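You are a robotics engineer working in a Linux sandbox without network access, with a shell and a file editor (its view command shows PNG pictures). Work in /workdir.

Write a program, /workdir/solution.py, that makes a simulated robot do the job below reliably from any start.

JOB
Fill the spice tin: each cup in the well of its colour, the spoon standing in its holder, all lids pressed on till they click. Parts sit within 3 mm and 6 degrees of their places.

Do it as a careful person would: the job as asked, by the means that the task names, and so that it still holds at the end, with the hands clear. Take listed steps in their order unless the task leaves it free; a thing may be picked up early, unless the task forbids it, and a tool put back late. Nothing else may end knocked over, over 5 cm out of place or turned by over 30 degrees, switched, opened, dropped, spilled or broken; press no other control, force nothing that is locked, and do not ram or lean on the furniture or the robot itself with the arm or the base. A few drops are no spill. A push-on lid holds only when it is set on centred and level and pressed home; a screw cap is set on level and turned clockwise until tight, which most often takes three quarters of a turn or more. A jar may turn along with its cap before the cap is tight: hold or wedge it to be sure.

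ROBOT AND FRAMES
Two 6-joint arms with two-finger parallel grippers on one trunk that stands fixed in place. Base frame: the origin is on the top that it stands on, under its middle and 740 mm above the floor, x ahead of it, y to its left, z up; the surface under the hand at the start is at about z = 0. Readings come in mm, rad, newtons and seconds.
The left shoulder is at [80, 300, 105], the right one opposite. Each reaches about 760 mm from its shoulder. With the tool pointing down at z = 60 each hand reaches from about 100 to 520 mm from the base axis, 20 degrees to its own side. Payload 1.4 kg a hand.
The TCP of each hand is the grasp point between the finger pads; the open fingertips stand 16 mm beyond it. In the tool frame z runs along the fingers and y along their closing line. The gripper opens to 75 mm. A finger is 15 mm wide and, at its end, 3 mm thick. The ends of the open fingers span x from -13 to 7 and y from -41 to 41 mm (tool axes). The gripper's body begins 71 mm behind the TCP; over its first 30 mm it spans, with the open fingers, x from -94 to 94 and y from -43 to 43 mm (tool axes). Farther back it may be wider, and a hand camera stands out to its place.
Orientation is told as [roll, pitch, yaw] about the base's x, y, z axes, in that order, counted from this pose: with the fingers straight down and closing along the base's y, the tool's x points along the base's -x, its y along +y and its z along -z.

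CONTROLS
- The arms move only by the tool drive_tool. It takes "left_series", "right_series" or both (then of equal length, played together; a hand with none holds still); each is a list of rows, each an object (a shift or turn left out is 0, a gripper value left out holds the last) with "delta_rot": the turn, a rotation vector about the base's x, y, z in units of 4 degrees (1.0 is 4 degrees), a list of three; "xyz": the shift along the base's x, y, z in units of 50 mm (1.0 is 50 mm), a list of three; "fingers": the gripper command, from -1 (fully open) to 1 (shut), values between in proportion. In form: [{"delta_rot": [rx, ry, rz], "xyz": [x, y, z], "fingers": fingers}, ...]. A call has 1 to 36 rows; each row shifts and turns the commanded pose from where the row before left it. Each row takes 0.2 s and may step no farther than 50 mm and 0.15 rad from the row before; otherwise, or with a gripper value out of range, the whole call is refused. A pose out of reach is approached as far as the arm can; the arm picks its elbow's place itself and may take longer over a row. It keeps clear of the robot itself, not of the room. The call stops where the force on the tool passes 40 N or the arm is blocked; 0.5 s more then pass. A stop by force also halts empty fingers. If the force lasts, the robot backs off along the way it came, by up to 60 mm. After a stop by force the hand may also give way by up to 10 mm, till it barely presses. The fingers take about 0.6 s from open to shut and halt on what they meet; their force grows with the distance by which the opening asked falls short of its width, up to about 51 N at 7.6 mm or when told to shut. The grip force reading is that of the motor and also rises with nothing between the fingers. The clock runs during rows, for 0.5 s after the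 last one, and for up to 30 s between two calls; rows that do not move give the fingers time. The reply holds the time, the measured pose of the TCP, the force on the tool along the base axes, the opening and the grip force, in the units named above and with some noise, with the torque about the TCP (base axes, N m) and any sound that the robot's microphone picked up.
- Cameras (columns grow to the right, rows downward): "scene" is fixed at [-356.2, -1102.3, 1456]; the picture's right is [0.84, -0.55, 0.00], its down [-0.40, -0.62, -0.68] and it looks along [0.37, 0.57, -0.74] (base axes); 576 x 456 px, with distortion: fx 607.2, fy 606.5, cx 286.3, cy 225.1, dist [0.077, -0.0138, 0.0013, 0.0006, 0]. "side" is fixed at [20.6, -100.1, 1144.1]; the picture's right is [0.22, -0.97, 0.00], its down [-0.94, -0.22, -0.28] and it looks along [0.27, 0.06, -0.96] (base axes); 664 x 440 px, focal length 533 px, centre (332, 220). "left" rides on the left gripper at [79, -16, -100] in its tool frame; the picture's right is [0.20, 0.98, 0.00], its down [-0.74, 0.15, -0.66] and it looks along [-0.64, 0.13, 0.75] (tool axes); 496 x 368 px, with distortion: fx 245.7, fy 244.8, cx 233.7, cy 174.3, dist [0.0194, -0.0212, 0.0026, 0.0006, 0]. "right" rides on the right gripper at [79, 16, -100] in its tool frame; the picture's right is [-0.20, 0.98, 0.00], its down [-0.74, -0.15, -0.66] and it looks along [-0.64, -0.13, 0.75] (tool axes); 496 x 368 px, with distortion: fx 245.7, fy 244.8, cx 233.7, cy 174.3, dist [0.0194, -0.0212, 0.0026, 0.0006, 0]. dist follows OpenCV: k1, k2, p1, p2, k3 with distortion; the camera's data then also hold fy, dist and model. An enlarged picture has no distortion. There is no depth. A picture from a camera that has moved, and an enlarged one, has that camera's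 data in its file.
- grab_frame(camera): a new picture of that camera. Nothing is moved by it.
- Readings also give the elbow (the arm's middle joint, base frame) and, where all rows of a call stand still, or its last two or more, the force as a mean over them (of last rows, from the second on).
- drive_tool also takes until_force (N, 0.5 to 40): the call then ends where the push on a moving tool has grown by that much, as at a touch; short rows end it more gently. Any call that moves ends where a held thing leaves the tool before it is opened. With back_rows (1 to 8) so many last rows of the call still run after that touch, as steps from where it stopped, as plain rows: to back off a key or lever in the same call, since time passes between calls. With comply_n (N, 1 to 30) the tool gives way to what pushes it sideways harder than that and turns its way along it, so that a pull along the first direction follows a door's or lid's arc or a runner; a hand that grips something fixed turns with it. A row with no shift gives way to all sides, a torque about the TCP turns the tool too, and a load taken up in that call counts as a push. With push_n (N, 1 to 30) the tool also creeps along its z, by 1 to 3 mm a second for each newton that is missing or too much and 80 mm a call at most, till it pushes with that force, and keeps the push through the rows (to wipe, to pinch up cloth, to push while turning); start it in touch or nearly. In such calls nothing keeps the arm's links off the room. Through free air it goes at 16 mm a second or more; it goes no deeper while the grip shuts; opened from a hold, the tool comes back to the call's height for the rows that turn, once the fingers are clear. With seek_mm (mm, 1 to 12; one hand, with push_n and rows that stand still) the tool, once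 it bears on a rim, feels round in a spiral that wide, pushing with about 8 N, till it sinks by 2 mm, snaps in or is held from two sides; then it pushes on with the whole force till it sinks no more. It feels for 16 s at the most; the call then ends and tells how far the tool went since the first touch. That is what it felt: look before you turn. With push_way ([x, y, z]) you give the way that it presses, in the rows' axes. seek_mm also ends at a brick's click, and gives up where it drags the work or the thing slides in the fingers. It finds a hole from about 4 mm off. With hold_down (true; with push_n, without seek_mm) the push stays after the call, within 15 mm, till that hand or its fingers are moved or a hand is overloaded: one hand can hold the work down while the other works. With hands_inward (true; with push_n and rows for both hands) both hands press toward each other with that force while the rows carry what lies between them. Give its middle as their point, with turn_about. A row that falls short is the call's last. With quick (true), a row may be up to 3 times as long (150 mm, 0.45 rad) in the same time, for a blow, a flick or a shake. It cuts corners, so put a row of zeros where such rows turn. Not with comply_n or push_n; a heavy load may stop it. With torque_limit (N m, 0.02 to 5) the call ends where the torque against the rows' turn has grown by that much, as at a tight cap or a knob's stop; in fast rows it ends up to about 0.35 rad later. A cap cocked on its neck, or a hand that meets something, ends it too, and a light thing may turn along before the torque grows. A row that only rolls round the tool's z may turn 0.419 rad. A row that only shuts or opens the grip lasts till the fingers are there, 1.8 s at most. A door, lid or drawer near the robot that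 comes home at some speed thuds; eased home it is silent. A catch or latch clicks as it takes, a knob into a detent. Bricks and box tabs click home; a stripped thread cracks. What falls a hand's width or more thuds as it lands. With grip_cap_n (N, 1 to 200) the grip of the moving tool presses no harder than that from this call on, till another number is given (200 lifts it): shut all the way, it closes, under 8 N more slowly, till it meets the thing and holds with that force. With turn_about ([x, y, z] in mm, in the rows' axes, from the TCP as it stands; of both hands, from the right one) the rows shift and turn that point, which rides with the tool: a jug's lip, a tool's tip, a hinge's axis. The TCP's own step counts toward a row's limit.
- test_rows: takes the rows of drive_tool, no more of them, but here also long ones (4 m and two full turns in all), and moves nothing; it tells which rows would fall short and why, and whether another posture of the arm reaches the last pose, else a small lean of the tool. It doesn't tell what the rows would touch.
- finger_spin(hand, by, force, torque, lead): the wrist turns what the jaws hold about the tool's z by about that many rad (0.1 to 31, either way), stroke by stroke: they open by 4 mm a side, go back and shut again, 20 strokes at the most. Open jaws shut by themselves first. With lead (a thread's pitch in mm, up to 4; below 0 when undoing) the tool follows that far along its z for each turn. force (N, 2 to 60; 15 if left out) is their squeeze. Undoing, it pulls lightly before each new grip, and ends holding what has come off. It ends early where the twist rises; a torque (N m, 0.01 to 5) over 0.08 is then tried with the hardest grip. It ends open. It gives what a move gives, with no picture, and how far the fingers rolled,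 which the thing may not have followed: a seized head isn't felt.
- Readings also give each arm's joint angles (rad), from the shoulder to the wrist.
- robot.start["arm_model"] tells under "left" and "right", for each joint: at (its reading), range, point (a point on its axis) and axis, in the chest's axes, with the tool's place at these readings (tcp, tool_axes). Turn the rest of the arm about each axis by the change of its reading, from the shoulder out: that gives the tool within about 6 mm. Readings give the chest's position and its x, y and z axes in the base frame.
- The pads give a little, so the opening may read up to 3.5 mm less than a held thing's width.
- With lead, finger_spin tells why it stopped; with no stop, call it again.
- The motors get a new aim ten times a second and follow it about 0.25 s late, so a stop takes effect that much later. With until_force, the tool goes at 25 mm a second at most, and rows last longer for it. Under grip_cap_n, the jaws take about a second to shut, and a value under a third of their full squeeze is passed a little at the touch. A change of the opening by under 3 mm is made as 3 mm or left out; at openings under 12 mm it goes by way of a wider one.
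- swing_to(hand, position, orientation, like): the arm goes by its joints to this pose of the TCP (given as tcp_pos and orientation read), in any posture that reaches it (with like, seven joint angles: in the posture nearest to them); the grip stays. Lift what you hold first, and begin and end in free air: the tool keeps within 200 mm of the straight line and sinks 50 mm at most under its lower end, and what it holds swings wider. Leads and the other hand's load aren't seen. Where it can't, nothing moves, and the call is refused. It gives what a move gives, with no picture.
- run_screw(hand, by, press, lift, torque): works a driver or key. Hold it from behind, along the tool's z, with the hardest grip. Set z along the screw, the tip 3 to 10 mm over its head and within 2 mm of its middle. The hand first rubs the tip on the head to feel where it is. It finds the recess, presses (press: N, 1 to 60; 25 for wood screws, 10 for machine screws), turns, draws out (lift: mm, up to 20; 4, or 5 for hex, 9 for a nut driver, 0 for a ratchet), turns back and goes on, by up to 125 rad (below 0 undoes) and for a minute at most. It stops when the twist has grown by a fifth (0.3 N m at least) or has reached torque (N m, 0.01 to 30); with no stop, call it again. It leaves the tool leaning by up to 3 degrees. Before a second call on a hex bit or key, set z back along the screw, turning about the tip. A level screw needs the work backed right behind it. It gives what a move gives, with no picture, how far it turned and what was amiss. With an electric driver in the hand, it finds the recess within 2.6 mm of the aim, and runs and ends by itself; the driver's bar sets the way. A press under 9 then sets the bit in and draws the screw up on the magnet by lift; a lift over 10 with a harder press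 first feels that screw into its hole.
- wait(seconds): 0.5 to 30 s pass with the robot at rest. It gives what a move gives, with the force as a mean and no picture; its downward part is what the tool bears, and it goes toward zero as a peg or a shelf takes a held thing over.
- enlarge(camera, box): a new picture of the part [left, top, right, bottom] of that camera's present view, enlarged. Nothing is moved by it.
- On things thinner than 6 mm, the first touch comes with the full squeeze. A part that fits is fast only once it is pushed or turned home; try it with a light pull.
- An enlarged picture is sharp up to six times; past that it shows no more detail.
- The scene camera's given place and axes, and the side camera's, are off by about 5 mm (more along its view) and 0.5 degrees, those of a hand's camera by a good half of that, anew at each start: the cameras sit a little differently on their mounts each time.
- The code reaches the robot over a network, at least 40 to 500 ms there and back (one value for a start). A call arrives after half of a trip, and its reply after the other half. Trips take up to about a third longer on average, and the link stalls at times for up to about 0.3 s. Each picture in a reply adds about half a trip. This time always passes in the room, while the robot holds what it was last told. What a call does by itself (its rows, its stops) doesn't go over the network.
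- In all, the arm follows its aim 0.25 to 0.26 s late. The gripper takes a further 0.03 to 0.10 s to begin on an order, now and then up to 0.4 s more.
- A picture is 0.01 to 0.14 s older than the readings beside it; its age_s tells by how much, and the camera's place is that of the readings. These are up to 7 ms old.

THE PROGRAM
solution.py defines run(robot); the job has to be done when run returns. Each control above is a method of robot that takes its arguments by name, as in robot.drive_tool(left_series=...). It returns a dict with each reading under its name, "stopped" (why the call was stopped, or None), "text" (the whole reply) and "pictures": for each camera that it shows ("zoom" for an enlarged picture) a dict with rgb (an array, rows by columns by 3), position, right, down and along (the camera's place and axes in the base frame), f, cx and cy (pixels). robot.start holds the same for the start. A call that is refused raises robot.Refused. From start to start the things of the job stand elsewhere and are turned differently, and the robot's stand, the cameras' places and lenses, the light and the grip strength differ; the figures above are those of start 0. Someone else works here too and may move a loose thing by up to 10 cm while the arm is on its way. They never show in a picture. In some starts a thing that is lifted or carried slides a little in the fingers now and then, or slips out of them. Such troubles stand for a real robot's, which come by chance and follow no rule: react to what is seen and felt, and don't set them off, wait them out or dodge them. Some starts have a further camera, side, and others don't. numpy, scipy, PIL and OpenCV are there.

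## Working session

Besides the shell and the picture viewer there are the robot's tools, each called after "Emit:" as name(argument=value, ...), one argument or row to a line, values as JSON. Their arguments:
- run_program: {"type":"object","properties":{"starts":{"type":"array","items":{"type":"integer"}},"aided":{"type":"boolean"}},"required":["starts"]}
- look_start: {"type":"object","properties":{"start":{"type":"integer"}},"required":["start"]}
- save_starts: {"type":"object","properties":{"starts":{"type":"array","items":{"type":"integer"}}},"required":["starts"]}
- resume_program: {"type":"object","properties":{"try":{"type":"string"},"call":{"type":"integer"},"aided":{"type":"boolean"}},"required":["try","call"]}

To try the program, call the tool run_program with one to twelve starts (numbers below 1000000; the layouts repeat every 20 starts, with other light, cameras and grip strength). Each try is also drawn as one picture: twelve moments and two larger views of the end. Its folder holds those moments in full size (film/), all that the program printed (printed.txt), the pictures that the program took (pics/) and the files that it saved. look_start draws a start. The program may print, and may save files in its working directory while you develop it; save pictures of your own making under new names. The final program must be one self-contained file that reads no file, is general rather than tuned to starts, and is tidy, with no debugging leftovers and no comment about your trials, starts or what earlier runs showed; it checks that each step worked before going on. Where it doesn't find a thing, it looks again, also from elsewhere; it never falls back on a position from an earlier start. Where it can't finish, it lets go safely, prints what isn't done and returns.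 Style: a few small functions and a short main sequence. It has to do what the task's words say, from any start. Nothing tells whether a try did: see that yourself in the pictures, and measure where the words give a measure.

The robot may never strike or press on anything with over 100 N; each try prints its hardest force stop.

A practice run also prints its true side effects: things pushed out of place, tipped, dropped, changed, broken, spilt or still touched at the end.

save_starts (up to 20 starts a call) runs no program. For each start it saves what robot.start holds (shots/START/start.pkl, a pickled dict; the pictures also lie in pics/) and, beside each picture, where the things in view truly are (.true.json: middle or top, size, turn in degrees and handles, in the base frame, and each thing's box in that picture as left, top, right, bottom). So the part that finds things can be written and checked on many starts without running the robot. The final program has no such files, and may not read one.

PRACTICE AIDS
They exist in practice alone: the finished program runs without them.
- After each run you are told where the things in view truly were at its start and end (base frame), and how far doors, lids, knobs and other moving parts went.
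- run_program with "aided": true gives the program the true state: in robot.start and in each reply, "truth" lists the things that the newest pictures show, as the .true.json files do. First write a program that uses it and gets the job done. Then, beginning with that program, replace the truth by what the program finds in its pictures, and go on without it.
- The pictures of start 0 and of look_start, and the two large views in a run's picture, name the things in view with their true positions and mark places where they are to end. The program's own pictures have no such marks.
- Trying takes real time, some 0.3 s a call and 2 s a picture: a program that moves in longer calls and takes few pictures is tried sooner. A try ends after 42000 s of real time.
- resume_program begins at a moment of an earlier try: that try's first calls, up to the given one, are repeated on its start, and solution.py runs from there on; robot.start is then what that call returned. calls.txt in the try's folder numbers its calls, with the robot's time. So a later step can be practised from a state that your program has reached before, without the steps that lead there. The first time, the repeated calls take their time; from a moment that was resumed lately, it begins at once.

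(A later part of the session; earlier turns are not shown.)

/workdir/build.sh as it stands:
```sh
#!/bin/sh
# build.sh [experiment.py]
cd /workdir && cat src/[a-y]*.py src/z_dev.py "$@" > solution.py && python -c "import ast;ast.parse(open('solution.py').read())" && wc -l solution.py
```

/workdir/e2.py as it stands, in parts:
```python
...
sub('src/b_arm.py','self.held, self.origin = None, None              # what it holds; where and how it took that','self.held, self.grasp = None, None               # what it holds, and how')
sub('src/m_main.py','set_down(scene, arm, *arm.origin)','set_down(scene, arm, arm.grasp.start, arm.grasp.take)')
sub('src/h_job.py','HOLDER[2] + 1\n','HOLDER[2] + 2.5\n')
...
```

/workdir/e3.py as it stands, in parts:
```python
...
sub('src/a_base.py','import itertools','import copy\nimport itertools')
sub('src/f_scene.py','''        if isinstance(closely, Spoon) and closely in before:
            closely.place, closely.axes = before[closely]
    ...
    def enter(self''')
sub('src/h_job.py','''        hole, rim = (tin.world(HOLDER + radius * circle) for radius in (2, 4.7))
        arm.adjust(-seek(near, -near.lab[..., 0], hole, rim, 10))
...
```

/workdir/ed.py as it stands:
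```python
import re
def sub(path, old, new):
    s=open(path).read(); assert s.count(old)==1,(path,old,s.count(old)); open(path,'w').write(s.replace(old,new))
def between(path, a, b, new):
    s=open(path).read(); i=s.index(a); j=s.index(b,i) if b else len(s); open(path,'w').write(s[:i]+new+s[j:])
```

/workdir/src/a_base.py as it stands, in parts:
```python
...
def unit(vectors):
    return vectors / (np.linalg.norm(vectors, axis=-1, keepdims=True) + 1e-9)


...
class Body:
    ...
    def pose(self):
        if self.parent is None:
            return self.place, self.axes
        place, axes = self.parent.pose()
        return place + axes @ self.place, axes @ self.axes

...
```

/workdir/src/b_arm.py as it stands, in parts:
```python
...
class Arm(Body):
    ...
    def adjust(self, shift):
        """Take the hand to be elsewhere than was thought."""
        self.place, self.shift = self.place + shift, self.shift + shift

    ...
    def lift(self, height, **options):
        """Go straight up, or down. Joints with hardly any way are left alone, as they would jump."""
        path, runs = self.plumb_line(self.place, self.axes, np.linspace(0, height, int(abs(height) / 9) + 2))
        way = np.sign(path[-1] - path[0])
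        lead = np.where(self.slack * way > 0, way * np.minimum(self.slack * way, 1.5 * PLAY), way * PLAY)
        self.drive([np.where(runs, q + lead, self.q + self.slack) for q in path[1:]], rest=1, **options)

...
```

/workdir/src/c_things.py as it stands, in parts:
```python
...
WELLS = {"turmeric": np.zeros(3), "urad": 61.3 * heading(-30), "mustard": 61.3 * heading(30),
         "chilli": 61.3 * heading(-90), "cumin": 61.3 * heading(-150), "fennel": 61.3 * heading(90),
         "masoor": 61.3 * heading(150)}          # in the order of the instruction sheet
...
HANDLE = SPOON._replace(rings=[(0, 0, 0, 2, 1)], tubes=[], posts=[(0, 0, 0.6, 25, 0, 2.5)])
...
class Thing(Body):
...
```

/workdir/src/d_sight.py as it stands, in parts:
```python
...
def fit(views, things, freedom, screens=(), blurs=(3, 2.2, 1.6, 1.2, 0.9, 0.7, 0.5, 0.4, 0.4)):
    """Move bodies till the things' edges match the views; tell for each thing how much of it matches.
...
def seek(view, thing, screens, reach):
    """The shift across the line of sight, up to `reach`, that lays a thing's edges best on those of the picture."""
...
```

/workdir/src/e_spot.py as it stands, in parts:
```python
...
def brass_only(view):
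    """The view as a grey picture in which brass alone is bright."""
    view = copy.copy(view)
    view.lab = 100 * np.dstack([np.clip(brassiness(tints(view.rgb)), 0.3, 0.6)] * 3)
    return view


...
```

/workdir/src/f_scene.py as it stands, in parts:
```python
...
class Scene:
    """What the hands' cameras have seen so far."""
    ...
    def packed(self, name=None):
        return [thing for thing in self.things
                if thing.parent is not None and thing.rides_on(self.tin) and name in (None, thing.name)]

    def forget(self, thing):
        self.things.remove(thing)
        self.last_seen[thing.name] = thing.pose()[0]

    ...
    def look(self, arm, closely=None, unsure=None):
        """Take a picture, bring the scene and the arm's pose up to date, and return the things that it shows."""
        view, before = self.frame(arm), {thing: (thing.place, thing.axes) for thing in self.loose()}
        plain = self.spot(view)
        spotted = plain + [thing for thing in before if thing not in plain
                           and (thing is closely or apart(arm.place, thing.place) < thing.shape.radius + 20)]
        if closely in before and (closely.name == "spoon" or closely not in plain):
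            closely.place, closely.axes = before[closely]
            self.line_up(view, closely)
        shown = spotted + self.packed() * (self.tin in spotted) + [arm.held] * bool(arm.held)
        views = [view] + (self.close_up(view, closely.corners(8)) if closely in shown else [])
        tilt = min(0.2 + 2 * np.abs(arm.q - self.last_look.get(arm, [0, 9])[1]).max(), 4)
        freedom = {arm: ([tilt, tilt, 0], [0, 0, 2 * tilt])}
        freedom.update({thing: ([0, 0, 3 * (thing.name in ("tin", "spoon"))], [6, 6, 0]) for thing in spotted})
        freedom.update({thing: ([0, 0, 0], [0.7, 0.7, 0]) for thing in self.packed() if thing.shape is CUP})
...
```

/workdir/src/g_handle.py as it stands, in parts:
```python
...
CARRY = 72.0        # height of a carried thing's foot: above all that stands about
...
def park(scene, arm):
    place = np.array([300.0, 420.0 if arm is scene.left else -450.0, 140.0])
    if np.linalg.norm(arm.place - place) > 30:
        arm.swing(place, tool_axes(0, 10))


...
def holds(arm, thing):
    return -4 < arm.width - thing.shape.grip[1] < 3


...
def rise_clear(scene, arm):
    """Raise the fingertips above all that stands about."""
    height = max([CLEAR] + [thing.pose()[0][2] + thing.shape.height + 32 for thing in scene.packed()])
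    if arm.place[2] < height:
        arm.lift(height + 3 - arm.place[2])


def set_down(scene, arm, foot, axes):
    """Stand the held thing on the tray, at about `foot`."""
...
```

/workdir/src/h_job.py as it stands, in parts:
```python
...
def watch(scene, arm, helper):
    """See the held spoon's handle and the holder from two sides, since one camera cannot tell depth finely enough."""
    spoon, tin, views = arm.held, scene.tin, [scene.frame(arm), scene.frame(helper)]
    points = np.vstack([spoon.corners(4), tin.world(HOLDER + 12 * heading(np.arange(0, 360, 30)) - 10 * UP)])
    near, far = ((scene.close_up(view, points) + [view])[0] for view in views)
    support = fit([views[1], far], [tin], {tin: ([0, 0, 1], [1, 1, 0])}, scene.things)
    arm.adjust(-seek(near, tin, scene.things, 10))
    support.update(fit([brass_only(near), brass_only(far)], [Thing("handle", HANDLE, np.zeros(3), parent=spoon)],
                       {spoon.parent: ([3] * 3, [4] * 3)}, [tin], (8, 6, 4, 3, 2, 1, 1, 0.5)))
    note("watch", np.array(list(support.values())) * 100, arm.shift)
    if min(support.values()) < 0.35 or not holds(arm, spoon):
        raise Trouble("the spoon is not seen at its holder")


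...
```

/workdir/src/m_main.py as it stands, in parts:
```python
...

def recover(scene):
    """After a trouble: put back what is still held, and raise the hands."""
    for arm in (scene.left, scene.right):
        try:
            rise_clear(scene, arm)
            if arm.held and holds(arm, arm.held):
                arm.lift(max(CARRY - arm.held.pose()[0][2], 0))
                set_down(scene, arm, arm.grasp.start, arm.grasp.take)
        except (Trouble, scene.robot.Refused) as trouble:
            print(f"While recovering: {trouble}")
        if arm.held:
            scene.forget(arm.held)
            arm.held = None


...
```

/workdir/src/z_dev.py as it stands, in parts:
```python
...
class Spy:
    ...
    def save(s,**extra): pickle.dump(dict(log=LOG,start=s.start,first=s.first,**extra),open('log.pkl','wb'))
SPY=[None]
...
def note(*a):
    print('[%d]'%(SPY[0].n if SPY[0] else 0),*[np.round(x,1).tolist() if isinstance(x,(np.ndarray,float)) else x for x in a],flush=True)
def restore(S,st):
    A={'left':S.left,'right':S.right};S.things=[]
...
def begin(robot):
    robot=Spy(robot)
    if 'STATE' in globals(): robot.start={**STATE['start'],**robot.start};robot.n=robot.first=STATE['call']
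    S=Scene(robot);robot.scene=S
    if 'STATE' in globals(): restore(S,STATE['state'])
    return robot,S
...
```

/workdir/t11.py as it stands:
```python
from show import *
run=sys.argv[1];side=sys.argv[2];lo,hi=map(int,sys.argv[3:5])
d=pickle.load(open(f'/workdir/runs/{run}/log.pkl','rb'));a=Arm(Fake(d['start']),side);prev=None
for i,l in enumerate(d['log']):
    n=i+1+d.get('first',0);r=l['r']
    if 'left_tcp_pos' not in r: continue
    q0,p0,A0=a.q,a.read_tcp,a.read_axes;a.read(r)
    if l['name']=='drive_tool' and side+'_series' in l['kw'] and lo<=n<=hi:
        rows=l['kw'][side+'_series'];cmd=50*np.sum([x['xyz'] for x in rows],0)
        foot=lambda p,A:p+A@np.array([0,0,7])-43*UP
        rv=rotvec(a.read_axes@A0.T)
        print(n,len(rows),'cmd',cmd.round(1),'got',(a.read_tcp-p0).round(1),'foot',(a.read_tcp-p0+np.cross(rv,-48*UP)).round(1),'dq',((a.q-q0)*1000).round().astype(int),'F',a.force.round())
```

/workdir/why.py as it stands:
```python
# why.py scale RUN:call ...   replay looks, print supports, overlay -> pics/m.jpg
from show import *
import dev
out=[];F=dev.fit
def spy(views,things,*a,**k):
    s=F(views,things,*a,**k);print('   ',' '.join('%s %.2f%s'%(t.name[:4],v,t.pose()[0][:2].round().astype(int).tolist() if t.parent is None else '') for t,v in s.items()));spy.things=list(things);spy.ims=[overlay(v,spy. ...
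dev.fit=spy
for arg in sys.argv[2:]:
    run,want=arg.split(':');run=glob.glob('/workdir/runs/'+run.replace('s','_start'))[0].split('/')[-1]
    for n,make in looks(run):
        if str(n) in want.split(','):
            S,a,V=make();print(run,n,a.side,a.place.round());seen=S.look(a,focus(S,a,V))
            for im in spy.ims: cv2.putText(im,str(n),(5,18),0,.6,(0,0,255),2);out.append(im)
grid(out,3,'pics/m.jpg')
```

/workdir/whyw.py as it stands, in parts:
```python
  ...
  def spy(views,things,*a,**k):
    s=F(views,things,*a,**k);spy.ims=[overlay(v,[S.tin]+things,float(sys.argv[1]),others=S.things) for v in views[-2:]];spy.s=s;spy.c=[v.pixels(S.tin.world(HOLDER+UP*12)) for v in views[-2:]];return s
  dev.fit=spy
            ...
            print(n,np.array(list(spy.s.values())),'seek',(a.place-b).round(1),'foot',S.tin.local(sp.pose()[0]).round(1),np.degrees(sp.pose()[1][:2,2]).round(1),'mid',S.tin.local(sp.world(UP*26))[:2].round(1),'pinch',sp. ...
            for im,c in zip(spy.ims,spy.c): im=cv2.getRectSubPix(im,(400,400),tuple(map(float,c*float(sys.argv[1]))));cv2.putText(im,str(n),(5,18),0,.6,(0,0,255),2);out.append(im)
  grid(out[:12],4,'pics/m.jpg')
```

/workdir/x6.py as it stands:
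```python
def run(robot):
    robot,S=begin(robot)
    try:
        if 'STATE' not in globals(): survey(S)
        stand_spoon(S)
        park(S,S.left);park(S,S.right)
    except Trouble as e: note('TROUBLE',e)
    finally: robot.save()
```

```bash
cd /workdir && python - <<'E'
from ed import *
between('src/h_job.py','    arm.adjust(-seek(near','    note("watch"','''    pinch, handle = spoon.parent, Thing("handle", HANDLE, np.zeros(3), parent=spoon)
    for _ in range(2):
        arm.adjust(-seek(near, tin, scene.things, 10))
        was, sight = pinch.place, unit(pinch.place - near.place)
        support.update(fit([brass_only(near), brass_only(far)], [handle], {pinch: ([3] * 3, [4] * 3)}, [tin],
                           blurs=(8, 6, 4, 3, 2, 1, 1, 0.5)))
        deeper = sight * (sight @ (pinch.place - was))        # an error of the arm rather than of the grip
        pinch.place = pinch.place - deeper
        arm.adjust(arm.axes @ deeper)
''')
sub('src/h_job.py','min(support.values()) < 0.35','min(support.values()) < 0.5')
E
python whyw.py 2.5 023s17:73 023s0:77,91 023s1:73,85 022s1:all 021s4:82,89 021s1:73 | cut -c1-170; ./build.sh x6.py
```

```text
73 [0.75] seek [-6.1  1.9  3.1] foot [74.9  4.2 67.7] [0.7 0.8] mid [75.3  4.6] pinch [-6.2  1.   2.9] [[74.9, 6.2, 63.0, 3]]
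77 [0.86] seek [-0.3  4.2  0. ] foot [81.6  5.3 59.5] [ 0.2 -0.6] mid [81.6  5. ] pinch [-4.4  0.3  5.8] [[80.9, 5.2, 59.0, 1]]
91 [0.86] seek [ 0.9 -0.3 -2.7] foot [82.2  0.3 30.3] [ 1.8 -1.6] mid [83.  -0.5] pinch [-2.2 -0.2  2.6] [[82.3, -0.9, 30.0, 3]]
73 [0.84] seek [-2.   0.1 -4.2] foot [77.7  0.2 47.9] [ 0.4 -0.8] mid [77.9 -0.1] pinch [-4.1 -0.6  7.1] [[77.0, 1.7, 48.0, 1]]
85 [0.86] seek [-0.5  0.2  1. ] foot [81.9  1.1 33.2] [-0.2 -0.1] mid [81.8  1.1] pinch [-3.4 -0.3  6.8] [[81.0, 2.7, 33.0, 1]]
73 [0.82] seek [8.4 4.9 0.9] foot [84.7  0.1 74.3] [-0.2  0.3] mid [84.6  0.3] pinch [-2.4 -0.6  5.8] [[80.0, 0.5, 76.0, 0]]
86 [0.84] seek [11.6  2.2 -2.7] foot [92.8  3.9 26.4] [-0.2 -0.7] mid [92.7  3.6] pinch [-0.4 -2.3 -2.1] [[90.9, 5.5, 25.0, 3]]
82 [0.85] seek [-2.8  5.5  0.5] foot [76.1 -1.6 73.8] [-0.2  0.2] mid [76.  -1.5] pinch [-3.4  0.4  6.2] [[77.0, -0.2, 73.0, 0]]
89 [0.86] seek [-0.6  0.4 -0.3] foot [81.  -0.4 36.2] [0.6 0.3] mid [81.2 -0.2] pinch [-4.1  0.5  6.2] [[81.0, 0.6, 36.0, 1]]
73 [0.82] seek [-1.4  6.3  1.9] foot [75.6  3.7 81.6] [2.2 0.2] mid [76.6  3.7] pinch [-4.8  1.   3.8] [[74.0, 4.7, 81.0, 3]]
1280 solution.py
```

```bash
cd /workdir && sed -i 's/S.tin.world(HOLDER+UP\*12)/S.tin.world(HOLDER+UP*12)*.6+.4*things[0].pose()[0]/; s/(400,400)/(480,480)/' whyw.py && python whyw.py 1.6 023s17:73 022s1:73 | cut -c1-170
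```

```text
73 [0.75] seek [-6.1  1.9  3.1] foot [74.9  4.2 67.7] [0.7 0.8] mid [75.3  4.6] pinch [-6.2  1.   2.9] [[74.9, 6.2, 63.0, 3]]
73 [0.82] seek [8.4 4.9 0.9] foot [84.7  0.1 74.3] [-0.2  0.3] mid [84.6  0.3] pinch [-2.4 -0.6  5.8] [[80.0, 0.5, 76.0, 0]]
```

View /workdir/pics/m.jpg

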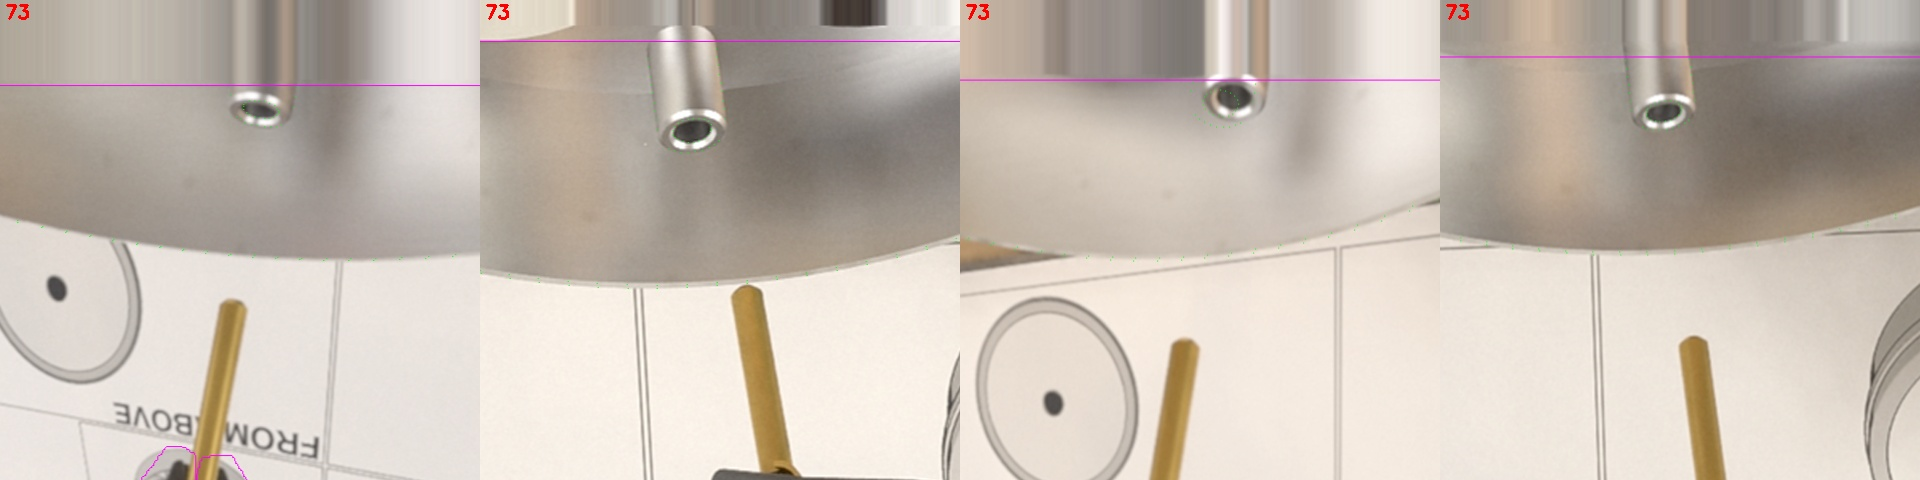

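```bash
cd /workdir && python - <<'E'
from ed import *
sub('src/h_job.py','{pinch: ([3] * 3, [4] * 3)}','{pinch: ([3] * 3, [10] * 3)}')
sub('src/h_job.py','blurs=(8, 6, 4, 3, 2, 1, 1, 0.5)','blurs=(8, 6, 5, 4, 3, 3, 2, 2, 1, 1, 0.5)')
E
python whyw.py 2.5 023s17:all 023s0:77,91,108 023s1:73,85,104 022s1:all 021s4:82,89,102 021s1:73 | cut -c1-170; ./build.sh x6.py
```

```text
73 [0.79] seek [-6.4  2.4  3.4] foot [75.9  4.2 64.6] [-0.4  0.9] mid [75.7  4.6] pinch [-3.5  0.8  5. ] [[74.9, 6.2, 63.0, 3]]
79 [0.84] seek [-1.3  0.6  0.7] foot [81.2  0.9 33.4] [-1.4 -0.3] mid [80.6  0.8] pinch [-1.1 -0.2 -0.3] [[80.0, 2.3, 32.0, 3]]
85 [0.85] seek [-2.9 -0.2  0.9] foot [79.5 -0.4 32.2] [-0.7 -0.4] mid [79.1 -0.6] pinch [-0.6  0.   1.4] [[78.0, 1.3, 31.0, 2]]
90 [0.84] seek [-3.  -0.2  0.9] foot [80.8 -0.  22.3] [-1.8 -0.2] mid [79.9 -0.1] pinch [-2.8 -0.1 -0.8] [[81.0, 1.4, 19.0, 2]]
77 [0.86] seek [-0.4  4.2  0. ] foot [81.6  5.3 59.5] [ 0.1 -0.6] mid [81.6  5. ] pinch [-4.4  0.3  5.9] [[80.9, 5.2, 59.0, 1]]
91 [0.87] seek [ 0.9 -0.3 -2.7] foot [82.2  0.3 30.4] [ 2.1 -1.6] mid [83.  -0.6] pinch [-2.3 -0.1  2.6] [[82.3, -0.9, 30.0, 3]]
108 [0.86] seek [ 0.2  0.3 -1. ] foot [81.8 -0.  25. ] [ 0.8 -0.4] mid [82.1 -0.2] pinch [-2.5  0.   3.1] [[81.4, 0.1, 24.0, 2]]
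73 [0.84] seek [-2.   0.1 -4.2] foot [77.7  0.2 47.9] [ 0.4 -0.8] mid [77.9 -0.1] pinch [-4.1 -0.6  7.1] [[77.0, 1.7, 48.0, 1]]
85 [0.86] seek [-0.5  0.2  1. ] foot [81.9  1.1 33.2] [-0.3 -0.1] mid [81.8  1.1] pinch [-3.4 -0.4  6.8] [[81.0, 2.7, 33.0, 1]]
104 [0.86] seek [-0.3 -0.2 -1. ] foot [81.5 -0.2 24.5] [0.2 0.1] mid [81.6 -0.1] pinch [-2.4 -0.4  6.2] [[82.0, 1.8, 24.0, 2]]
73 [0.82] seek [8.7 4.8 0.9] foot [84.6  0.2 74.3] [0.3 0.2] mid [84.7  0.2] pinch [-2.4 -0.6  5.7] [[80.0, 0.5, 76.0, 0]]
86 [0.84] seek [12.   2.  -2.8] foot [92.6  3.9 26.6] [ 0.7 -0.7] mid [93.   3.6] pinch [-0.6 -2.1 -2.2] [[90.9, 5.5, 25.0, 3]]
82 [0.85] seek [-2.9  5.5  0.5] foot [76.1 -1.7 73.8] [-0.4  0.3] mid [75.9 -1.5] pinch [-3.4  0.4  6.3] [[77.0, -0.2, 73.0, 0]]
89 [0.86] seek [-0.7  0.4 -0.3] foot [81.  -0.4 36.2] [0.6 0.4] mid [81.2 -0.2] pinch [-4.1  0.5  6.2] [[81.0, 0.6, 36.0, 1]]
102 [0.86] seek [ 0.  -1.   0.3] foot [82.3 -1.3 19.7] [0.5 0.4] mid [82.5 -1.2] pinch [-0.6 -0.1  9.8] [[81.0, 1.6, 24.0, 1]]
73 [0.83] seek [-1.   6.4  1.9] foot [76.3  3.8 81.1] [1.5 0.3] mid [77.   3.9] pinch [-4.3  0.9  4. ] [[74.0, 4.7, 81.0, 3]]
1280 solution.py
```

```bash
cd /workdir && df -h . | tail -1 && du -sh runs && nproc && free -g | head -2 && python - <<'E'
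from ed import *
sub('src/f_scene.py','(closely.name == "spoon" or closely not in plain)','(closely.name == "spoon" or (closely is self.tin and closely not in plain))')
sub('src/z_dev.py',"""    print('[%d]'%(SPY[0].n if SPY[0] else 0),*[np.round(x,1).tolist() if isinstance(x,(np.ndarray,float)) else x for x in a],flush=True)
""","""    t=' '.join(map(str,['[%d]'%(SPY[0].n if SPY[0] else 0),*[np.round(x,1).tolist() if isinstance(x,(np.ndarray,float)) else x for x in a]]))
    if SPY[0]: open('notes.txt','a').write(t+'\\n')
    if not SPY[0] or a[0] in('TROUBLE','END'): print(t[:150],flush=True)
""")
between('src/m_main.py','def recover(',None,'''def recover(scene, keep_spoon):
    """After a trouble: raise the hands, and put back what is still held."""
    for arm in (scene.left, scene.right):
        try:
            rise_clear(scene, arm)
            if arm.held and holds(arm, arm.held):
                arm.lift(max(CARRY - arm.held.pose()[0][2], 0))
                if keep_spoon and arm.held.name == "spoon":
                    continue
                set_down(scene, arm, arm.grasp.start, arm.grasp.take)
        except (Trouble, scene.robot.Refused) as trouble:
            print(f"While recovering: {trouble}")
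        if arm.held:
            scene.forget(arm.held)
            arm.held = None


def persist(scene, label, step, *arguments):
    """Do a step, trying again after troubles; tell whether it got done."""
    for tries_left in range(5, -1, -1):
        try:
            step(scene, *arguments)
            note("DONE", label)
            return True
        except (Trouble, scene.robot.Refused) as trouble:
            note("TROUBLE", f"{label}: {trouble}")
            recover(scene, tries_left > 0)
    return False


def park_both(scene):
    park(scene, scene.left)
    park(scene, scene.right)


def job_steps():
    return ([("the survey", survey), ("the spoon", stand_spoon)]
            + [(f"the {name} cup", seat_cup, name) for name in WELLS]
            + [(f"the lid of the {name} cup", close_cup, name) for name in WELLS]
            + [("the big lid", close_tin)])


def run(robot):
    scene, steps = Scene(robot), job_steps()
    while steps and persist(scene, *steps[0]):
        steps.pop(0)
    persist(scene, "parking", park_both)
    print("Not done: " + ", ".join(step[0] for step in steps) if steps else "The tin is filled and closed.")


''')
E
cat > x5.py <<'E'
def run(robot):
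    robot,S=begin(robot)
    try:
        done=[t.name for t in S.packed()]+['lid of the '+t.parent.name for t in S.packed('lid')]+['survey']*('STATE' in globals())
        steps=[s for s in job_steps() if s[0][4:].replace(' cup','') not in done]
        while steps and persist(S,*steps[0]): steps.pop(0)
        persist(S,'parking',park_both)
        note('END',[s[0] for s in steps][:1],'snaps',S.right.snaps)
    finally: robot.save()
E
./build.sh x5.py
```

```text
/dev/vda        252G  3.0G   79G   4% /
1.4G	runs
2
               total        used        free      shared  buff/cache   available
Mem:               3           0           3           0           0           3
1299 solution.py
```

Emit:
run_program(
  starts=[6,0,7,13],
  aided=true,
)

```text
start 6: the program ran to its end; ended at 881 s after 372 calls; force stops 0; side effects: none; picture: runs/024_start6/film.png
truly, at the start (base frame, mm): round spice tin middle [384.0, -300.0, 25.0], turned -88.0 degrees; little brass spoon middle [439.0, 176.0, 30.0], turned -87.0 degrees; mustard cup middle [245.0, -111.0, 25.0], turned -87.0 degrees; masoor cup middle [240.0, -19.0, 25.0], turned -87.0 degrees; turmeric cup middle [236.0, 73.0, 25.0], turned -87.0 degrees; fennel cup middle [231.0, 165.0, 25.0], turned -87.0 degrees; cumin cup middle [349.0, -105.0, 25.0], turned -87.0 degrees; chilli cup middle [344.0, -14.0, 25.0], turned -87.0 degrees; urad cup middle [339.0, 78.0, 25.0], turned -87.0 degrees; clear cup lid middle [335.0, 170.0, 16.0], turned -87.0 degrees; clear cup lid middle [453.0, -100.0, 16.0], turned -87.0 degrees; clear cup lid middle [448.0, -8.0, 16.0], turned -87.0 degrees; clear cup lid middle [443.0, 84.0, 16.0], turned -87.0 degrees; clear cup lid middle [243.0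, -489.0, 16.0], turned -90.0 degrees; clear cup lid middle [347.0, -488.0, 16.0], turned -90.0 degrees; clear cup lid middle [451.0, -488.0, 16.0], turned -90.0 degrees
truly, at the end (base frame, mm): round spice tin middle [384.0, -300.0, 25.0], turned -88.0 degrees; little brass spoon middle [466.0, -299.0, 38.0], turned -178.0 degrees; mustard cup middle [245.0, -111.0, 25.0], turned -87.0 degrees; masoor cup middle [241.0, -19.0, 25.0], turned -87.0 degrees; turmeric cup middle [236.0, 73.0, 25.0], turned -87.0 degrees; fennel cup middle [231.0, 165.0, 25.0], turned -87.0 degrees; cumin cup middle [349.0, -105.0, 25.0], turned -87.0 degrees; chilli cup middle [345.0, -13.0, 25.0], turned -87.0 degrees; urad cup middle [340.0, 78.0, 25.0], turned -87.0 degrees; clear cup lid middle [335.0, 170.0, 16.0], turned -87.0 degrees; clear cup lid middle [453.0, -100.0, 16.0], turned -87.0 degrees; clear cup lid middle [448.0, -8.0, 16.0], turned -87.0 degrees; clear cup lid middle [444.0, 84.0, 16.0], turned -87.0 degrees; clear cup lid middle [243.0, -489.0, 16.0], turned -90.0 degrees; clear cup lid middle [347.0, -488.0, 16.0], turned -90.0 degrees; clear cup lid middle [451.0, -488.0, 16.0], turned -90.0 degrees
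[90] TROUBLE the spoon: the spoon does not sit right
[156] TROUBLE the spoon: the spoon is not to be found
[226] TROUBLE the spoon: the spoon is not to be found
[236] TROUBLE the spoon: the spoon is not where it was
[301] TROUBLE the spoon: the spoon is not to be found
[371] TROUBLE the spoon: the spoon is not to be found
[372] END ['the spoon'] snaps 0

start 0: the program ran to its end; ended at 349 s after 179 calls; force stops 0; side effects: none; picture: runs/024_start0/film.png
truly, at the start (base frame, mm): round spice tin middle [377.0, -86.0, 25.0], turned -84.0 degrees; little brass spoon middle [447.0, 369.0, 30.0], turned -90.0 degrees; mustard cup middle [237.0, 94.0, 25.0], turned -90.0 degrees; masoor cup middle [237.0, 186.0, 25.0], turned -90.0 degrees; turmeric cup middle [238.0, 278.0, 25.0], turned -90.0 degrees; fennel cup middle [239.0, 370.0, 25.0], turned -90.0 degrees; cumin cup middle [341.0, 94.0, 25.0], turned -90.0 degrees; chilli cup middle [341.0, 186.0, 25.0], turned -90.0 degrees; urad cup middle [342.0, 278.0, 25.0], turned -90.0 degrees; clear cup lid middle [343.0, 370.0, 16.0], turned -90.0 degrees; clear cup lid middle [445.0, 93.0, 16.0], turned -90.0 degrees; clear cup lid middle [445.0, 185.0, 16.0], turned -90.0 degrees; clear cup lid middle [446.0, 277.0, 16.0], turned -90.0 degrees; clear cup lid middle [221.0, -308.0, 16.0], turned -84.0 degrees; clear cup lid middle [324.0, -297.0, 16.0], turned -84.0 degrees; clear cup lid middle [427.0, -285.0, 16.0], turned -84.0 degrees
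truly, at the end (base frame, mm): round spice tin middle [377.0, -86.0, 25.0], turned -84.0 degrees; little brass spoon middle [458.0, -77.0, 38.0], turned -34.0 degrees; mustard cup middle [237.0, 94.0, 25.0], turned -90.0 degrees; masoor cup middle [237.0, 186.0, 25.0], turned -90.0 degrees; turmeric cup middle [377.0, -86.0, 25.0], turned -164.0 degrees; fennel cup middle [239.0, 370.0, 25.0], turned -90.0 degrees; cumin cup middle [327.0, 121.0, 25.0], turned -91.0 degrees; chilli cup middle [341.0, 186.0, 25.0], turned -90.0 degrees; urad cup middle [342.0, 278.0, 25.0], turned -90.0 degrees; clear cup lid middle [343.0, 370.0, 16.0], turned -90.0 degrees; clear cup lid middle [445.0, 93.0, 16.0], turned -90.0 degrees; clear cup lid middle [445.0, 185.0, 16.0], turned -90.0 degrees; clear cup lid middle [446.0, 277.0, 16.0], turned -90.0 degrees; clear cup lid middle [221.0, -308.0, 16.0], turned -84.0 degrees; clear cup lid middle [324.0, -297.0, 16.0], turned -84.0 degrees; clear cup lid middle [427.0, -285.0, 16.0], turned -84.0 degrees
[107] TROUBLE the turmeric cup: there is no room for the turmeric
[178] TROUBLE the urad cup: there is no way to move the urad
[178] TROUBLE the urad cup: there is no way to move the urad
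[178] TROUBLE the urad cup: there is no way to move the urad
[178] TROUBLE the urad cup: there is no way to move the urad
[178] TROUBLE the urad cup: there is no way to move the urad
[178] TROUBLE the urad cup: there is no way to move the urad
[179] END ['the urad cup'] snaps 0

start 7: the program ran to its end; ended at 1585 s after 965 calls; force stops 5, the hardest at 52 N; side effects: none; picture: runs/024_start7/film.png
truly, at the start (base frame, mm): round spice tin middle [332.0, -100.0, 25.0], turned -90.0 degrees; little brass spoon middle [408.0, 353.0, 30.0], turned -94.0 degrees; mustard cup middle [182.0, 93.0, 25.0], turned -94.0 degrees; masoor cup middle [188.0, 184.0, 25.0], turned -94.0 degrees; turmeric cup middle [194.0, 276.0, 25.0], turned -94.0 degrees; fennel cup middle [201.0, 368.0, 25.0], turned -94.0 degrees; cumin cup middle [285.0, 85.0, 25.0], turned -94.0 degrees; chilli cup middle [292.0, 177.0, 25.0], turned -94.0 degrees; urad cup middle [298.0, 269.0, 25.0], turned -94.0 degrees; clear cup lid middle [304.0, 361.0, 16.0], turned -94.0 degrees; clear cup lid middle [389.0, 78.0, 16.0], turned -94.0 degrees; clear cup lid middle [395.0, 170.0, 16.0], turned -94.0 degrees; clear cup lid middle [402.0, 262.0, 16.0], turned -94.0 degrees; clear cup lid middle [206.0, -277.0, 16.0], turned -94.0 degrees; clear cup lid middle [310.0, -285.0, 16.0], turned -94.0 degrees; clear cup lid middle [414.0, -293.0, 16.0], turned -94.0 degrees
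truly, at the end (base frame, mm): round spice tin middle [335.0, -100.0, 25.0], turned -91.0 degrees; little brass spoon middle [418.0, -101.0, 38.0], turned -38.0 degrees; mustard cup middle [388.0, -69.0, 25.0], turned -123.0 degrees; masoor cup middle [283.0, -67.0, 25.0], turned 119.0 degrees; turmeric cup middle [336.0, -100.0, 25.0], turned -124.0 degrees; fennel cup middle [337.0, -39.0, 25.0], turned -170.0 degrees; cumin cup middle [281.0, -133.0, 35.0], turned -156.0 degrees; chilli cup middle [335.0, -162.0, 25.0], turned -92.0 degrees; urad cup middle [388.0, -130.0, 25.0], turned 137.0 degrees; clear cup lid middle [169.0, 126.0, 16.0], turned -146.0 degrees; clear cup lid middle [335.0, -162.0, 53.0], turned -115.0 degrees; clear cup lid middle [272.0, -111.0, 54.0], turned -177.0 degrees; clear cup lid middle [202.0, 78.0, 17.0], turned -152.0 degrees; clear cup lid middle [336.0, -100.0, 53.0], turned -34.0 degrees; clear cup lid middle [388.0, -130.0, 53.0], turned -73.0 degrees; clear cup lid middle [388.0, -69.0, 53.0], turned -62.0 degrees
[744] TROUBLE the lid of the cumin cup: the lid did not click
[783] TROUBLE the lid of the cumin cup: stopped in row 1 (right hand): the force on the tool passed its limit at 40 N (the readings are from after the
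[810] TROUBLE the lid of the cumin cup: stopped in row 9 (right hand): the force on the tool passed its limit at 40 N (the readings are from after the
[854] TROUBLE the lid of the cumin cup: stopped in row 9 (right hand): the force on the tool passed its limit at 40 N (the readings are from after the
[897] TROUBLE the lid of the cumin cup: stopped in row 12 (right hand): the force on the tool passed its limit at 43 N (the readings are from after th
While recovering: stopped in row 1 (right hand): the force on the tool passed its limit at 52 N (the readings are from after the stop); the commanded pose is now the measured one
[956] TROUBLE the lid of the cumin cup: the lid is no longer held properly
[965] END ['the lid of the cumin cup'] snaps 4

start 13: the program ran to its end; ended at 481 s after 280 calls; force stops 0; side effects: none; picture: runs/024_start13/film.png
truly, at the start (base frame, mm): round spice tin middle [359.0, -201.0, 25.0], turned -79.0 degrees; little brass spoon middle [456.0, 272.0, 30.0], turned -90.0 degrees; mustard cup middle [245.0, -3.0, 25.0], turned -90.0 degrees; masoor cup middle [246.0, 89.0, 25.0], turned -90.0 degrees; turmeric cup middle [247.0, 181.0, 25.0], turned -90.0 degrees; fennel cup middle [248.0, 273.0, 25.0], turned -90.0 degrees; cumin cup middle [349.0, -4.0, 25.0], turned -90.0 degrees; chilli cup middle [350.0, 88.0, 25.0], turned -90.0 degrees; urad cup middle [351.0, 180.0, 25.0], turned -90.0 degrees; clear cup lid middle [352.0, 272.0, 16.0], turned -90.0 degrees; clear cup lid middle [454.0, 88.0, 16.0], turned -90.0 degrees; clear cup lid middle [455.0, 180.0, 16.0], turned -90.0 degrees; clear cup lid middle [241.0, -400.0, 16.0], turned -87.0 degrees; clear cup lid middle [345.0, -395.0, 16.0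], turned -87.0 degrees; clear cup lid middle [449.0, -389.0, 16.0], turned -87.0 degrees; big window lid middle [352.0, -569.0, 30.0], turned -87.0 degrees
truly, at the end (base frame, mm): round spice tin middle [359.0, -201.0, 25.0], turned -79.0 degrees; little brass spoon middle [439.0, -186.0, 38.0], turned -52.0 degrees; mustard cup middle [245.0, -3.0, 25.0], turned -91.0 degrees; masoor cup middle [246.0, 89.0, 25.0], turned -91.0 degrees; turmeric cup middle [359.0, -201.0, 25.0], turned -84.0 degrees; fennel cup middle [248.0, 273.0, 25.0], turned -91.0 degrees; cumin cup middle [349.0, -4.0, 25.0], turned -91.0 degrees; chilli cup middle [352.0, 90.0, 25.0], turned -90.0 degrees; urad cup middle [298.0, 44.0, 25.0], turned -115.0 degrees; clear cup lid middle [352.0, 272.0, 16.0], turned -91.0 degrees; clear cup lid middle [453.0, -5.0, 16.0], turned -91.0 degrees; clear cup lid middle [454.0, 87.0, 16.0], turned -91.0 degrees; clear cup lid middle [455.0, 179.0, 16.0], turned -91.0 degrees; clear cup lid middle [241.0, -400.0, 16.0], turned -87.0 degrees; clear cup lid middle [345.0, -395.0, 16.0], turned -87.0 degrees; clear cup lid middle [449.0, -389.0, 16.0], turned -87.0 degrees
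[170] TROUBLE the urad cup: the urad is not where it was
[242] TROUBLE the urad cup: the urad is not where it was
[251] TROUBLE the urad cup: the urad is not where it was
[260] TROUBLE the urad cup: the urad is not where it was
[269] TROUBLE the urad cup: the urad is not where it was
[278] TROUBLE the urad cup: the urad is not where it was
[280] END ['the urad cup'] snaps 0
```

```bash
cd /workdir && grep -E "^\[(8[0-9]|90)\]" runs/024_start6/notes.txt | cut -c1-130; echo; grep -E "^\[(9[0-9]|1[0-2][0-9])\]" runs/024_start0/notes.txt | cut -c1-130; echo; grep -E "^\[(1[5-9][0-9]|2[34][0-9])\]" runs/024_start13/notes.txt | cut -c1-130; echo; grep -E "^\[7[0-4][0-9]\]|seated cumin" runs/024_start7/notes.txt | cut -c1-130
```

```text
[82] watch [79.3, 84.9] [-11.1, -10.3, -1.6]
[82] mouth [-0.6, 0.0, 9.4] [0.3, 0.1] TRUE [81.0, -0.8] z32 t0
[87] watch [75.6, 84.9] [-11.5, -10.2, -1.9]
[87] sunk [-0.3, 0.3, -3.5] [0.4, 0.1] [0.0, -1.0, 1.7] TRUE [82.0, -0.9] z19 t0
[90] seated spoon False [0.0, 0.0, 0.0] 0.1 TRUE [82.0, -1.9] z12 t3
[90] TROUBLE the spoon: the spoon does not sit right

[92] seated spoon True [-0.9, -0.0, 0.7] 3.6 TRUE [81.5, 0.5] z12 t5
[93] DONE the spoon
[99] over turmeric [-0.7, -0.8, 16.4]
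[100] down [-1.3, -0.7, -0.8]
[103] gripped 54.7 [-0.3, 0.3, -2.0] [-0.1, -0.1, 0.0]
[105] lifted [0.4, 0.7, -2.2] [0.0, -0.5, -0.0]
[107] TROUBLE the turmeric cup: there is no room for the turmeric
[120] over turmeric [1.7, -1.6, 14.2]
[121] down [3.1, -2.5, 0.7]
[128] gripped 54.7 [0.4, 0.0, -2.2] [-0.1, -0.1, 0.0]

[152] settled [-0.8, 0.5, 14.8]
[154] mouth [-0.4, -1.3, 14.9] [-0.2, -0.5] TRUE [1.6, -2.3] z18 t1
[158] settled [-0.1, 0.3, 14.0]
[160] mouth [-0.0, 0.5, 14.4] [0.2, -0.1] TRUE [2.9, -0.6] z17 t1
[163] sunk [-1.2, 0.1, 0.5] [0.2, -0.1] [0.9, 0.4, 7.4] TRUE [0.0, 0.0] z4 t0
[167] seated turmeric True [0.3, 0.1, -0.2] 0.6 TRUE [0.0, 0.0] z4 t0
[167] DONE the turmeric cup
[170] TROUBLE the urad cup: the urad is not where it was
[172] search urad [340.0, -319.9, 135.0] ['lid']
[174] search urad [360.0, -399.9, 135.0] ['lid', 'lid']
[176] search urad [330.0, -339.9, 135.0] ['lid']
[178] search urad [310.0, -259.9, 135.0] ['lid', 'tin', 'spoon', 'turmeric']
[180] search urad [340.0, -209.9, 135.0] ['tin', 'turmeric']
[182] search urad [290.0, -429.9, 135.0] ['big lid', 'lid', 'lid']
[184] search urad [260.0, -274.9, 135.0] ['tin', 'turmeric']
[186] search urad [320.0, -489.9, 135.0] ['big lid']
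[188] search urad [310.0, -149.9, 135.0] ['tin', 'cumin', 'lid', 'spoon', 'turmeric']
[190] search urad [220.0, -364.9, 135.0] ['lid', 'lid']
[192] search urad [240.0, -194.9, 135.0] ['tin', 'spoon', 'turmeric']
[194] search urad [250.0, -569.9, 135.0] ['big lid']
[196] search urad [240.0, -84.9, 135.0] ['tin', 'mustard', 'chilli', 'masoor', 'turmeric']
[198] search urad [180.0, -504.9, 135.0] []
[242] TROUBLE the urad cup: the urad is not where it was
[245] search urad [260.0, 20.1, 135.0] ['chilli', 'masoor', 'cumin', 'mustard', 'urad', 'lid']

[373] seated cumin True [0.3, 0.8, -0.4] 0.5 TRUE [-52.5, -29.9] z4 t0
[709] gripped 11.3 [1.4, 0.5, 6.8] [-1.2, 0.9, 0.2]
[711] lifted [2.7, 0.5, 6.6] [-1.6, 1.4, 0.3]
[714] top [2.9, -2.1, 31.7] [0.2, -0.5]
[723] settled [-0.5, -1.1, 8.9]
[725] mouth [0.4, -2.0, 9.3] [0.3, -0.3] TRUE [-56.4, -36.0] z55 t3
[731] settled [0.9, 0.0, 9.8]
[733] mouth [0.4, -0.8, 9.8] [0.2, -0.3] TRUE [-55.4, -35.0] z55 t4
[736] sunk [-0.3, -1.8, -0.4] [1.0, -0.4] [0.3, -0.3, 5.7] TRUE [-57.4, -37.0] z45 t3
[739] press 10 [0.1, 0.6, 18.0] [280.4, -128.4, 69.4]
[740] press 16 [0.1, 0.3, 22.6] [279.1, -129.1, 67.9]
[741] press 22 [-0.3, 0.5, 25.5] [277.8, -130.0, 64.5]
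[742] press 28 [1.1, 0.9, 32.1] [277.4, -129.8, 64.0]
[743] press 33 [0.0, 0.4, 38.2] [277.3, -129.8, 63.5]
[744] TROUBLE the lid of the cumin cup: the lid did not click
```

```bash
cd /workdir && grep -E "^\[(69|70)[0-9]\]" runs/024_start7/notes.txt | cut -c1-130; sed -n '696,712p' runs/024_start7/calls.txt | tr '\n' ';'; python why.py 1 024s6:89 024s13:169,250 024s7:704,708
```

```text
[695] over lid [1.0, -0.9, 19.8]
[696] down [-1.1, -0.8, 8.1]
[709] gripped 11.3 [1.4, 0.5, 6.8] [-1.2, 0.9, 0.2]
696 1090.2 s drive_tool;697 1092.3 s drive_tool;698 1096.0 s drive_tool;699 1098.0 s drive_tool;700 1101.7 s drive_tool;701 1104.0 s drive_tool;702 1107.6 s drive_tool;703 1109.7 s drive_tool;704 1113.3 s drive_tool;705 1115.4 s drive_tool;706 1119.1 s drive_tool;707 1120.9 s drive_tool;708 1121.1 s grab_frame;709 1121.4 s enlarge;710 1124.0 s drive_tool;711 1124.1 s grab_frame;712 1127.4 s drive_tool;024_start13 169 right [ 454. -327.  123.]
    lid 0.58[449, -393] urad 0.17[456, -326]
024_start13 250 right [299.  50.  72.]
    cumi 0.69[349, 3] must 0.71[242, 6] maso 0.73[244, 99] cumi 0.64[297, 52] urad 0.34[298, 52]
024_start7 708 right [172. 107.  38.]
    lid 0.68
```

View /workdir/pics/m.jpg

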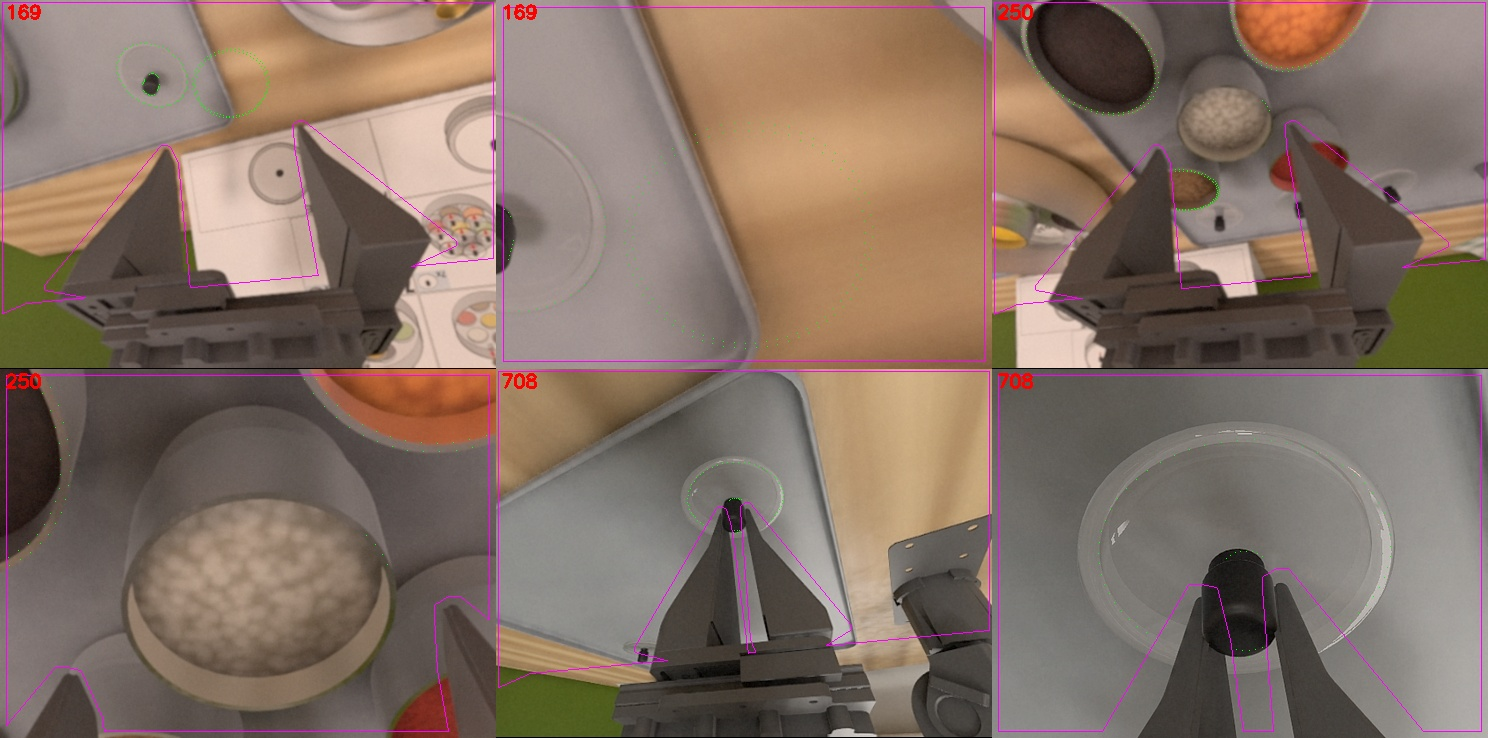

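```bash
cd /workdir && sed -n '86,91p' runs/024_start6/calls.txt | tr '\n' ';'; sed -n '246,252p' runs/024_start13/calls.txt | tr '\n' ';'; sed -n '670,696p' runs/024_start7/calls.txt | cut -d' ' -f1,4| tr '\n' ';'; grep -E "^\[6[6-9][0-9]\]" runs/024_start7/notes.txt | cut -c1-130; python t11.py 024_start7 right 690 708 | cut -c1-150
```

```text
86 152.1 s enlarge;87 152.4 s enlarge;88 154.4 s drive_tool;89 156.4 s drive_tool;90 156.6 s grab_frame;91 162.0 s drive_tool;246 429.7 s drive_tool;247 429.8 s grab_frame;248 430.0 s enlarge;249 433.4 s drive_tool;250 433.5 s grab_frame;251 433.7 s enlarge;252 435.4 s drive_tool;670 drive_tool;671 grab_frame;672 enlarge;673 drive_tool;674 drive_tool;675 grab_frame;676 enlarge;677 drive_tool;678 drive_tool;679 grab_frame;680 enlarge;681 drive_tool;682 grab_frame;683 drive_tool;684 grab_frame;685 drive_tool;686 drive_tool;687 drive_tool;688 grab_frame;689 drive_tool;690 drive_tool;691 grab_frame;692 enlarge;693 drive_tool;694 grab_frame;695 enlarge;696 drive_tool;[661] seated lid True [-0.3, -0.6, 1.2] 1.2 TRUE [1.1, -62.0] z41 t0
[661] DONE the lid of the chilli cup
[668] over lid [1.1, 2.9, 15.5]
[672] over lid [2.4, 0.7, 16.7]
[676] over lid [0.6, 0.5, 17.7]
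[677] down [-1.4, 0.2, 1.5]
[680] gripped 11.5 [-0.9, 0.4, 1.6] [0.2, 1.8, -0.0]
[682] lifted [-0.5, 0.4, 1.5] [0.1, 1.5, -0.0]
[695] over lid [1.0, -0.9, 19.8]
[696] down [-1.1, -0.8, 8.1]
690 22 cmd [-122.1  541.7  -43.3] got [-120.4  539.7  -40.9] foot [-120.5  538.4  -40.9] dq [1811  515 -508  -14  117  524] F [-1. -4. -1.]
693 13 cmd [ -7.3  12.2 -62.9] got [ -6.4  16.2 -52.7] foot [ -6.1  16.6 -52.7] dq [  26   60  114 -181    7   19] F [-0. -0.  1.]
696 4 cmd [ -0.2  -0.8 -19.7] got [ -0.7  -2.  -11.7] foot [ -0.7  -2.2 -11.7] dq [  0   1  46 -44   0   2] F [ 1.  1. 10.]
697 7 cmd [ 1.   3.9 82.8] got [ 1.1  0.7 46.8] foot [ 1.   0.4 46.8] dq [  -1   -3 -182  191    4    2] F [-1. -1. -2.]
698 15 cmd [ -1.6  -4.2 -80.5] got [ -2.2  -2.3 -46.8] foot [ -2.3  -2.1 -46.8] dq [   2   -1  188 -190   -3    3] F [-0.  1.  9.]
699 7 cmd [ 0.7  2.5 80.5] got [ 1.2  1.  47.7] foot [ 1.1  0.9 47.7] dq [  -3   -7 -178  187   -2   -2] F [-0. -1. -1.]
700 15 cmd [ -0.5  -1.5 -83.7] got [ -0.6   0.8 -48.1] foot [ -0.6   1.4 -48.1] dq [   0    5  183 -201   -4   -1] F [ 0.  2. 11.]
701 7 cmd [ 0.9  3.4 83.8] got [ 0.5  0.1 47.1] foot [ 0.5 -0.4 47.1] dq [   0   -5 -179  193    3    1] F [ 0.  0. -2.]
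702 15 cmd [ -0.9  -3.1 -86.8] got [ -1.   -1.2 -47.3] foot [ -1.   -1.2 -47.3] dq [   1    8  176 -185   -2   -1] F [ 0.  1. 11.]
703 7 cmd [ 0.5  2.  86.8] got [ 1.1  0.1 49.3] foot [ 1.1  0.1 49.3] dq [  -2  -10 -180  193    0    0] F [ 0. -1. -2.]
704 15 cmd [ -0.4  -1.3 -89.8] got [ -1.2   1.4 -49.5] foot [ -1.4   1.7 -49.5] dq [   2   14  174 -194   -4    0] F [ 0.  2. 12.]
705 7 cmd [ 0.7  2.6 89.8] got [ 1.1  0.5 48.5] foot [ 1.1  0.3 48.5] dq [  -1   -9 -178  190    2    0] F [-1.  0. -1.]
706 15 cmd [ -0.6  -2.6 -92.7] got [ -1.2  -0.6 -48.6] foot [ -1.1  -0.3 -48.6] dq [   3    4  186 -198    2    3] F [ 1.  1. 15.]
707 4 cmd [0 0 0] got [-0.4  1.8  0.2] foot [-0.3  2.3  0.2] dq [  1  -2   3 -10  -2   4] F [ 1.  0. 13.]
```

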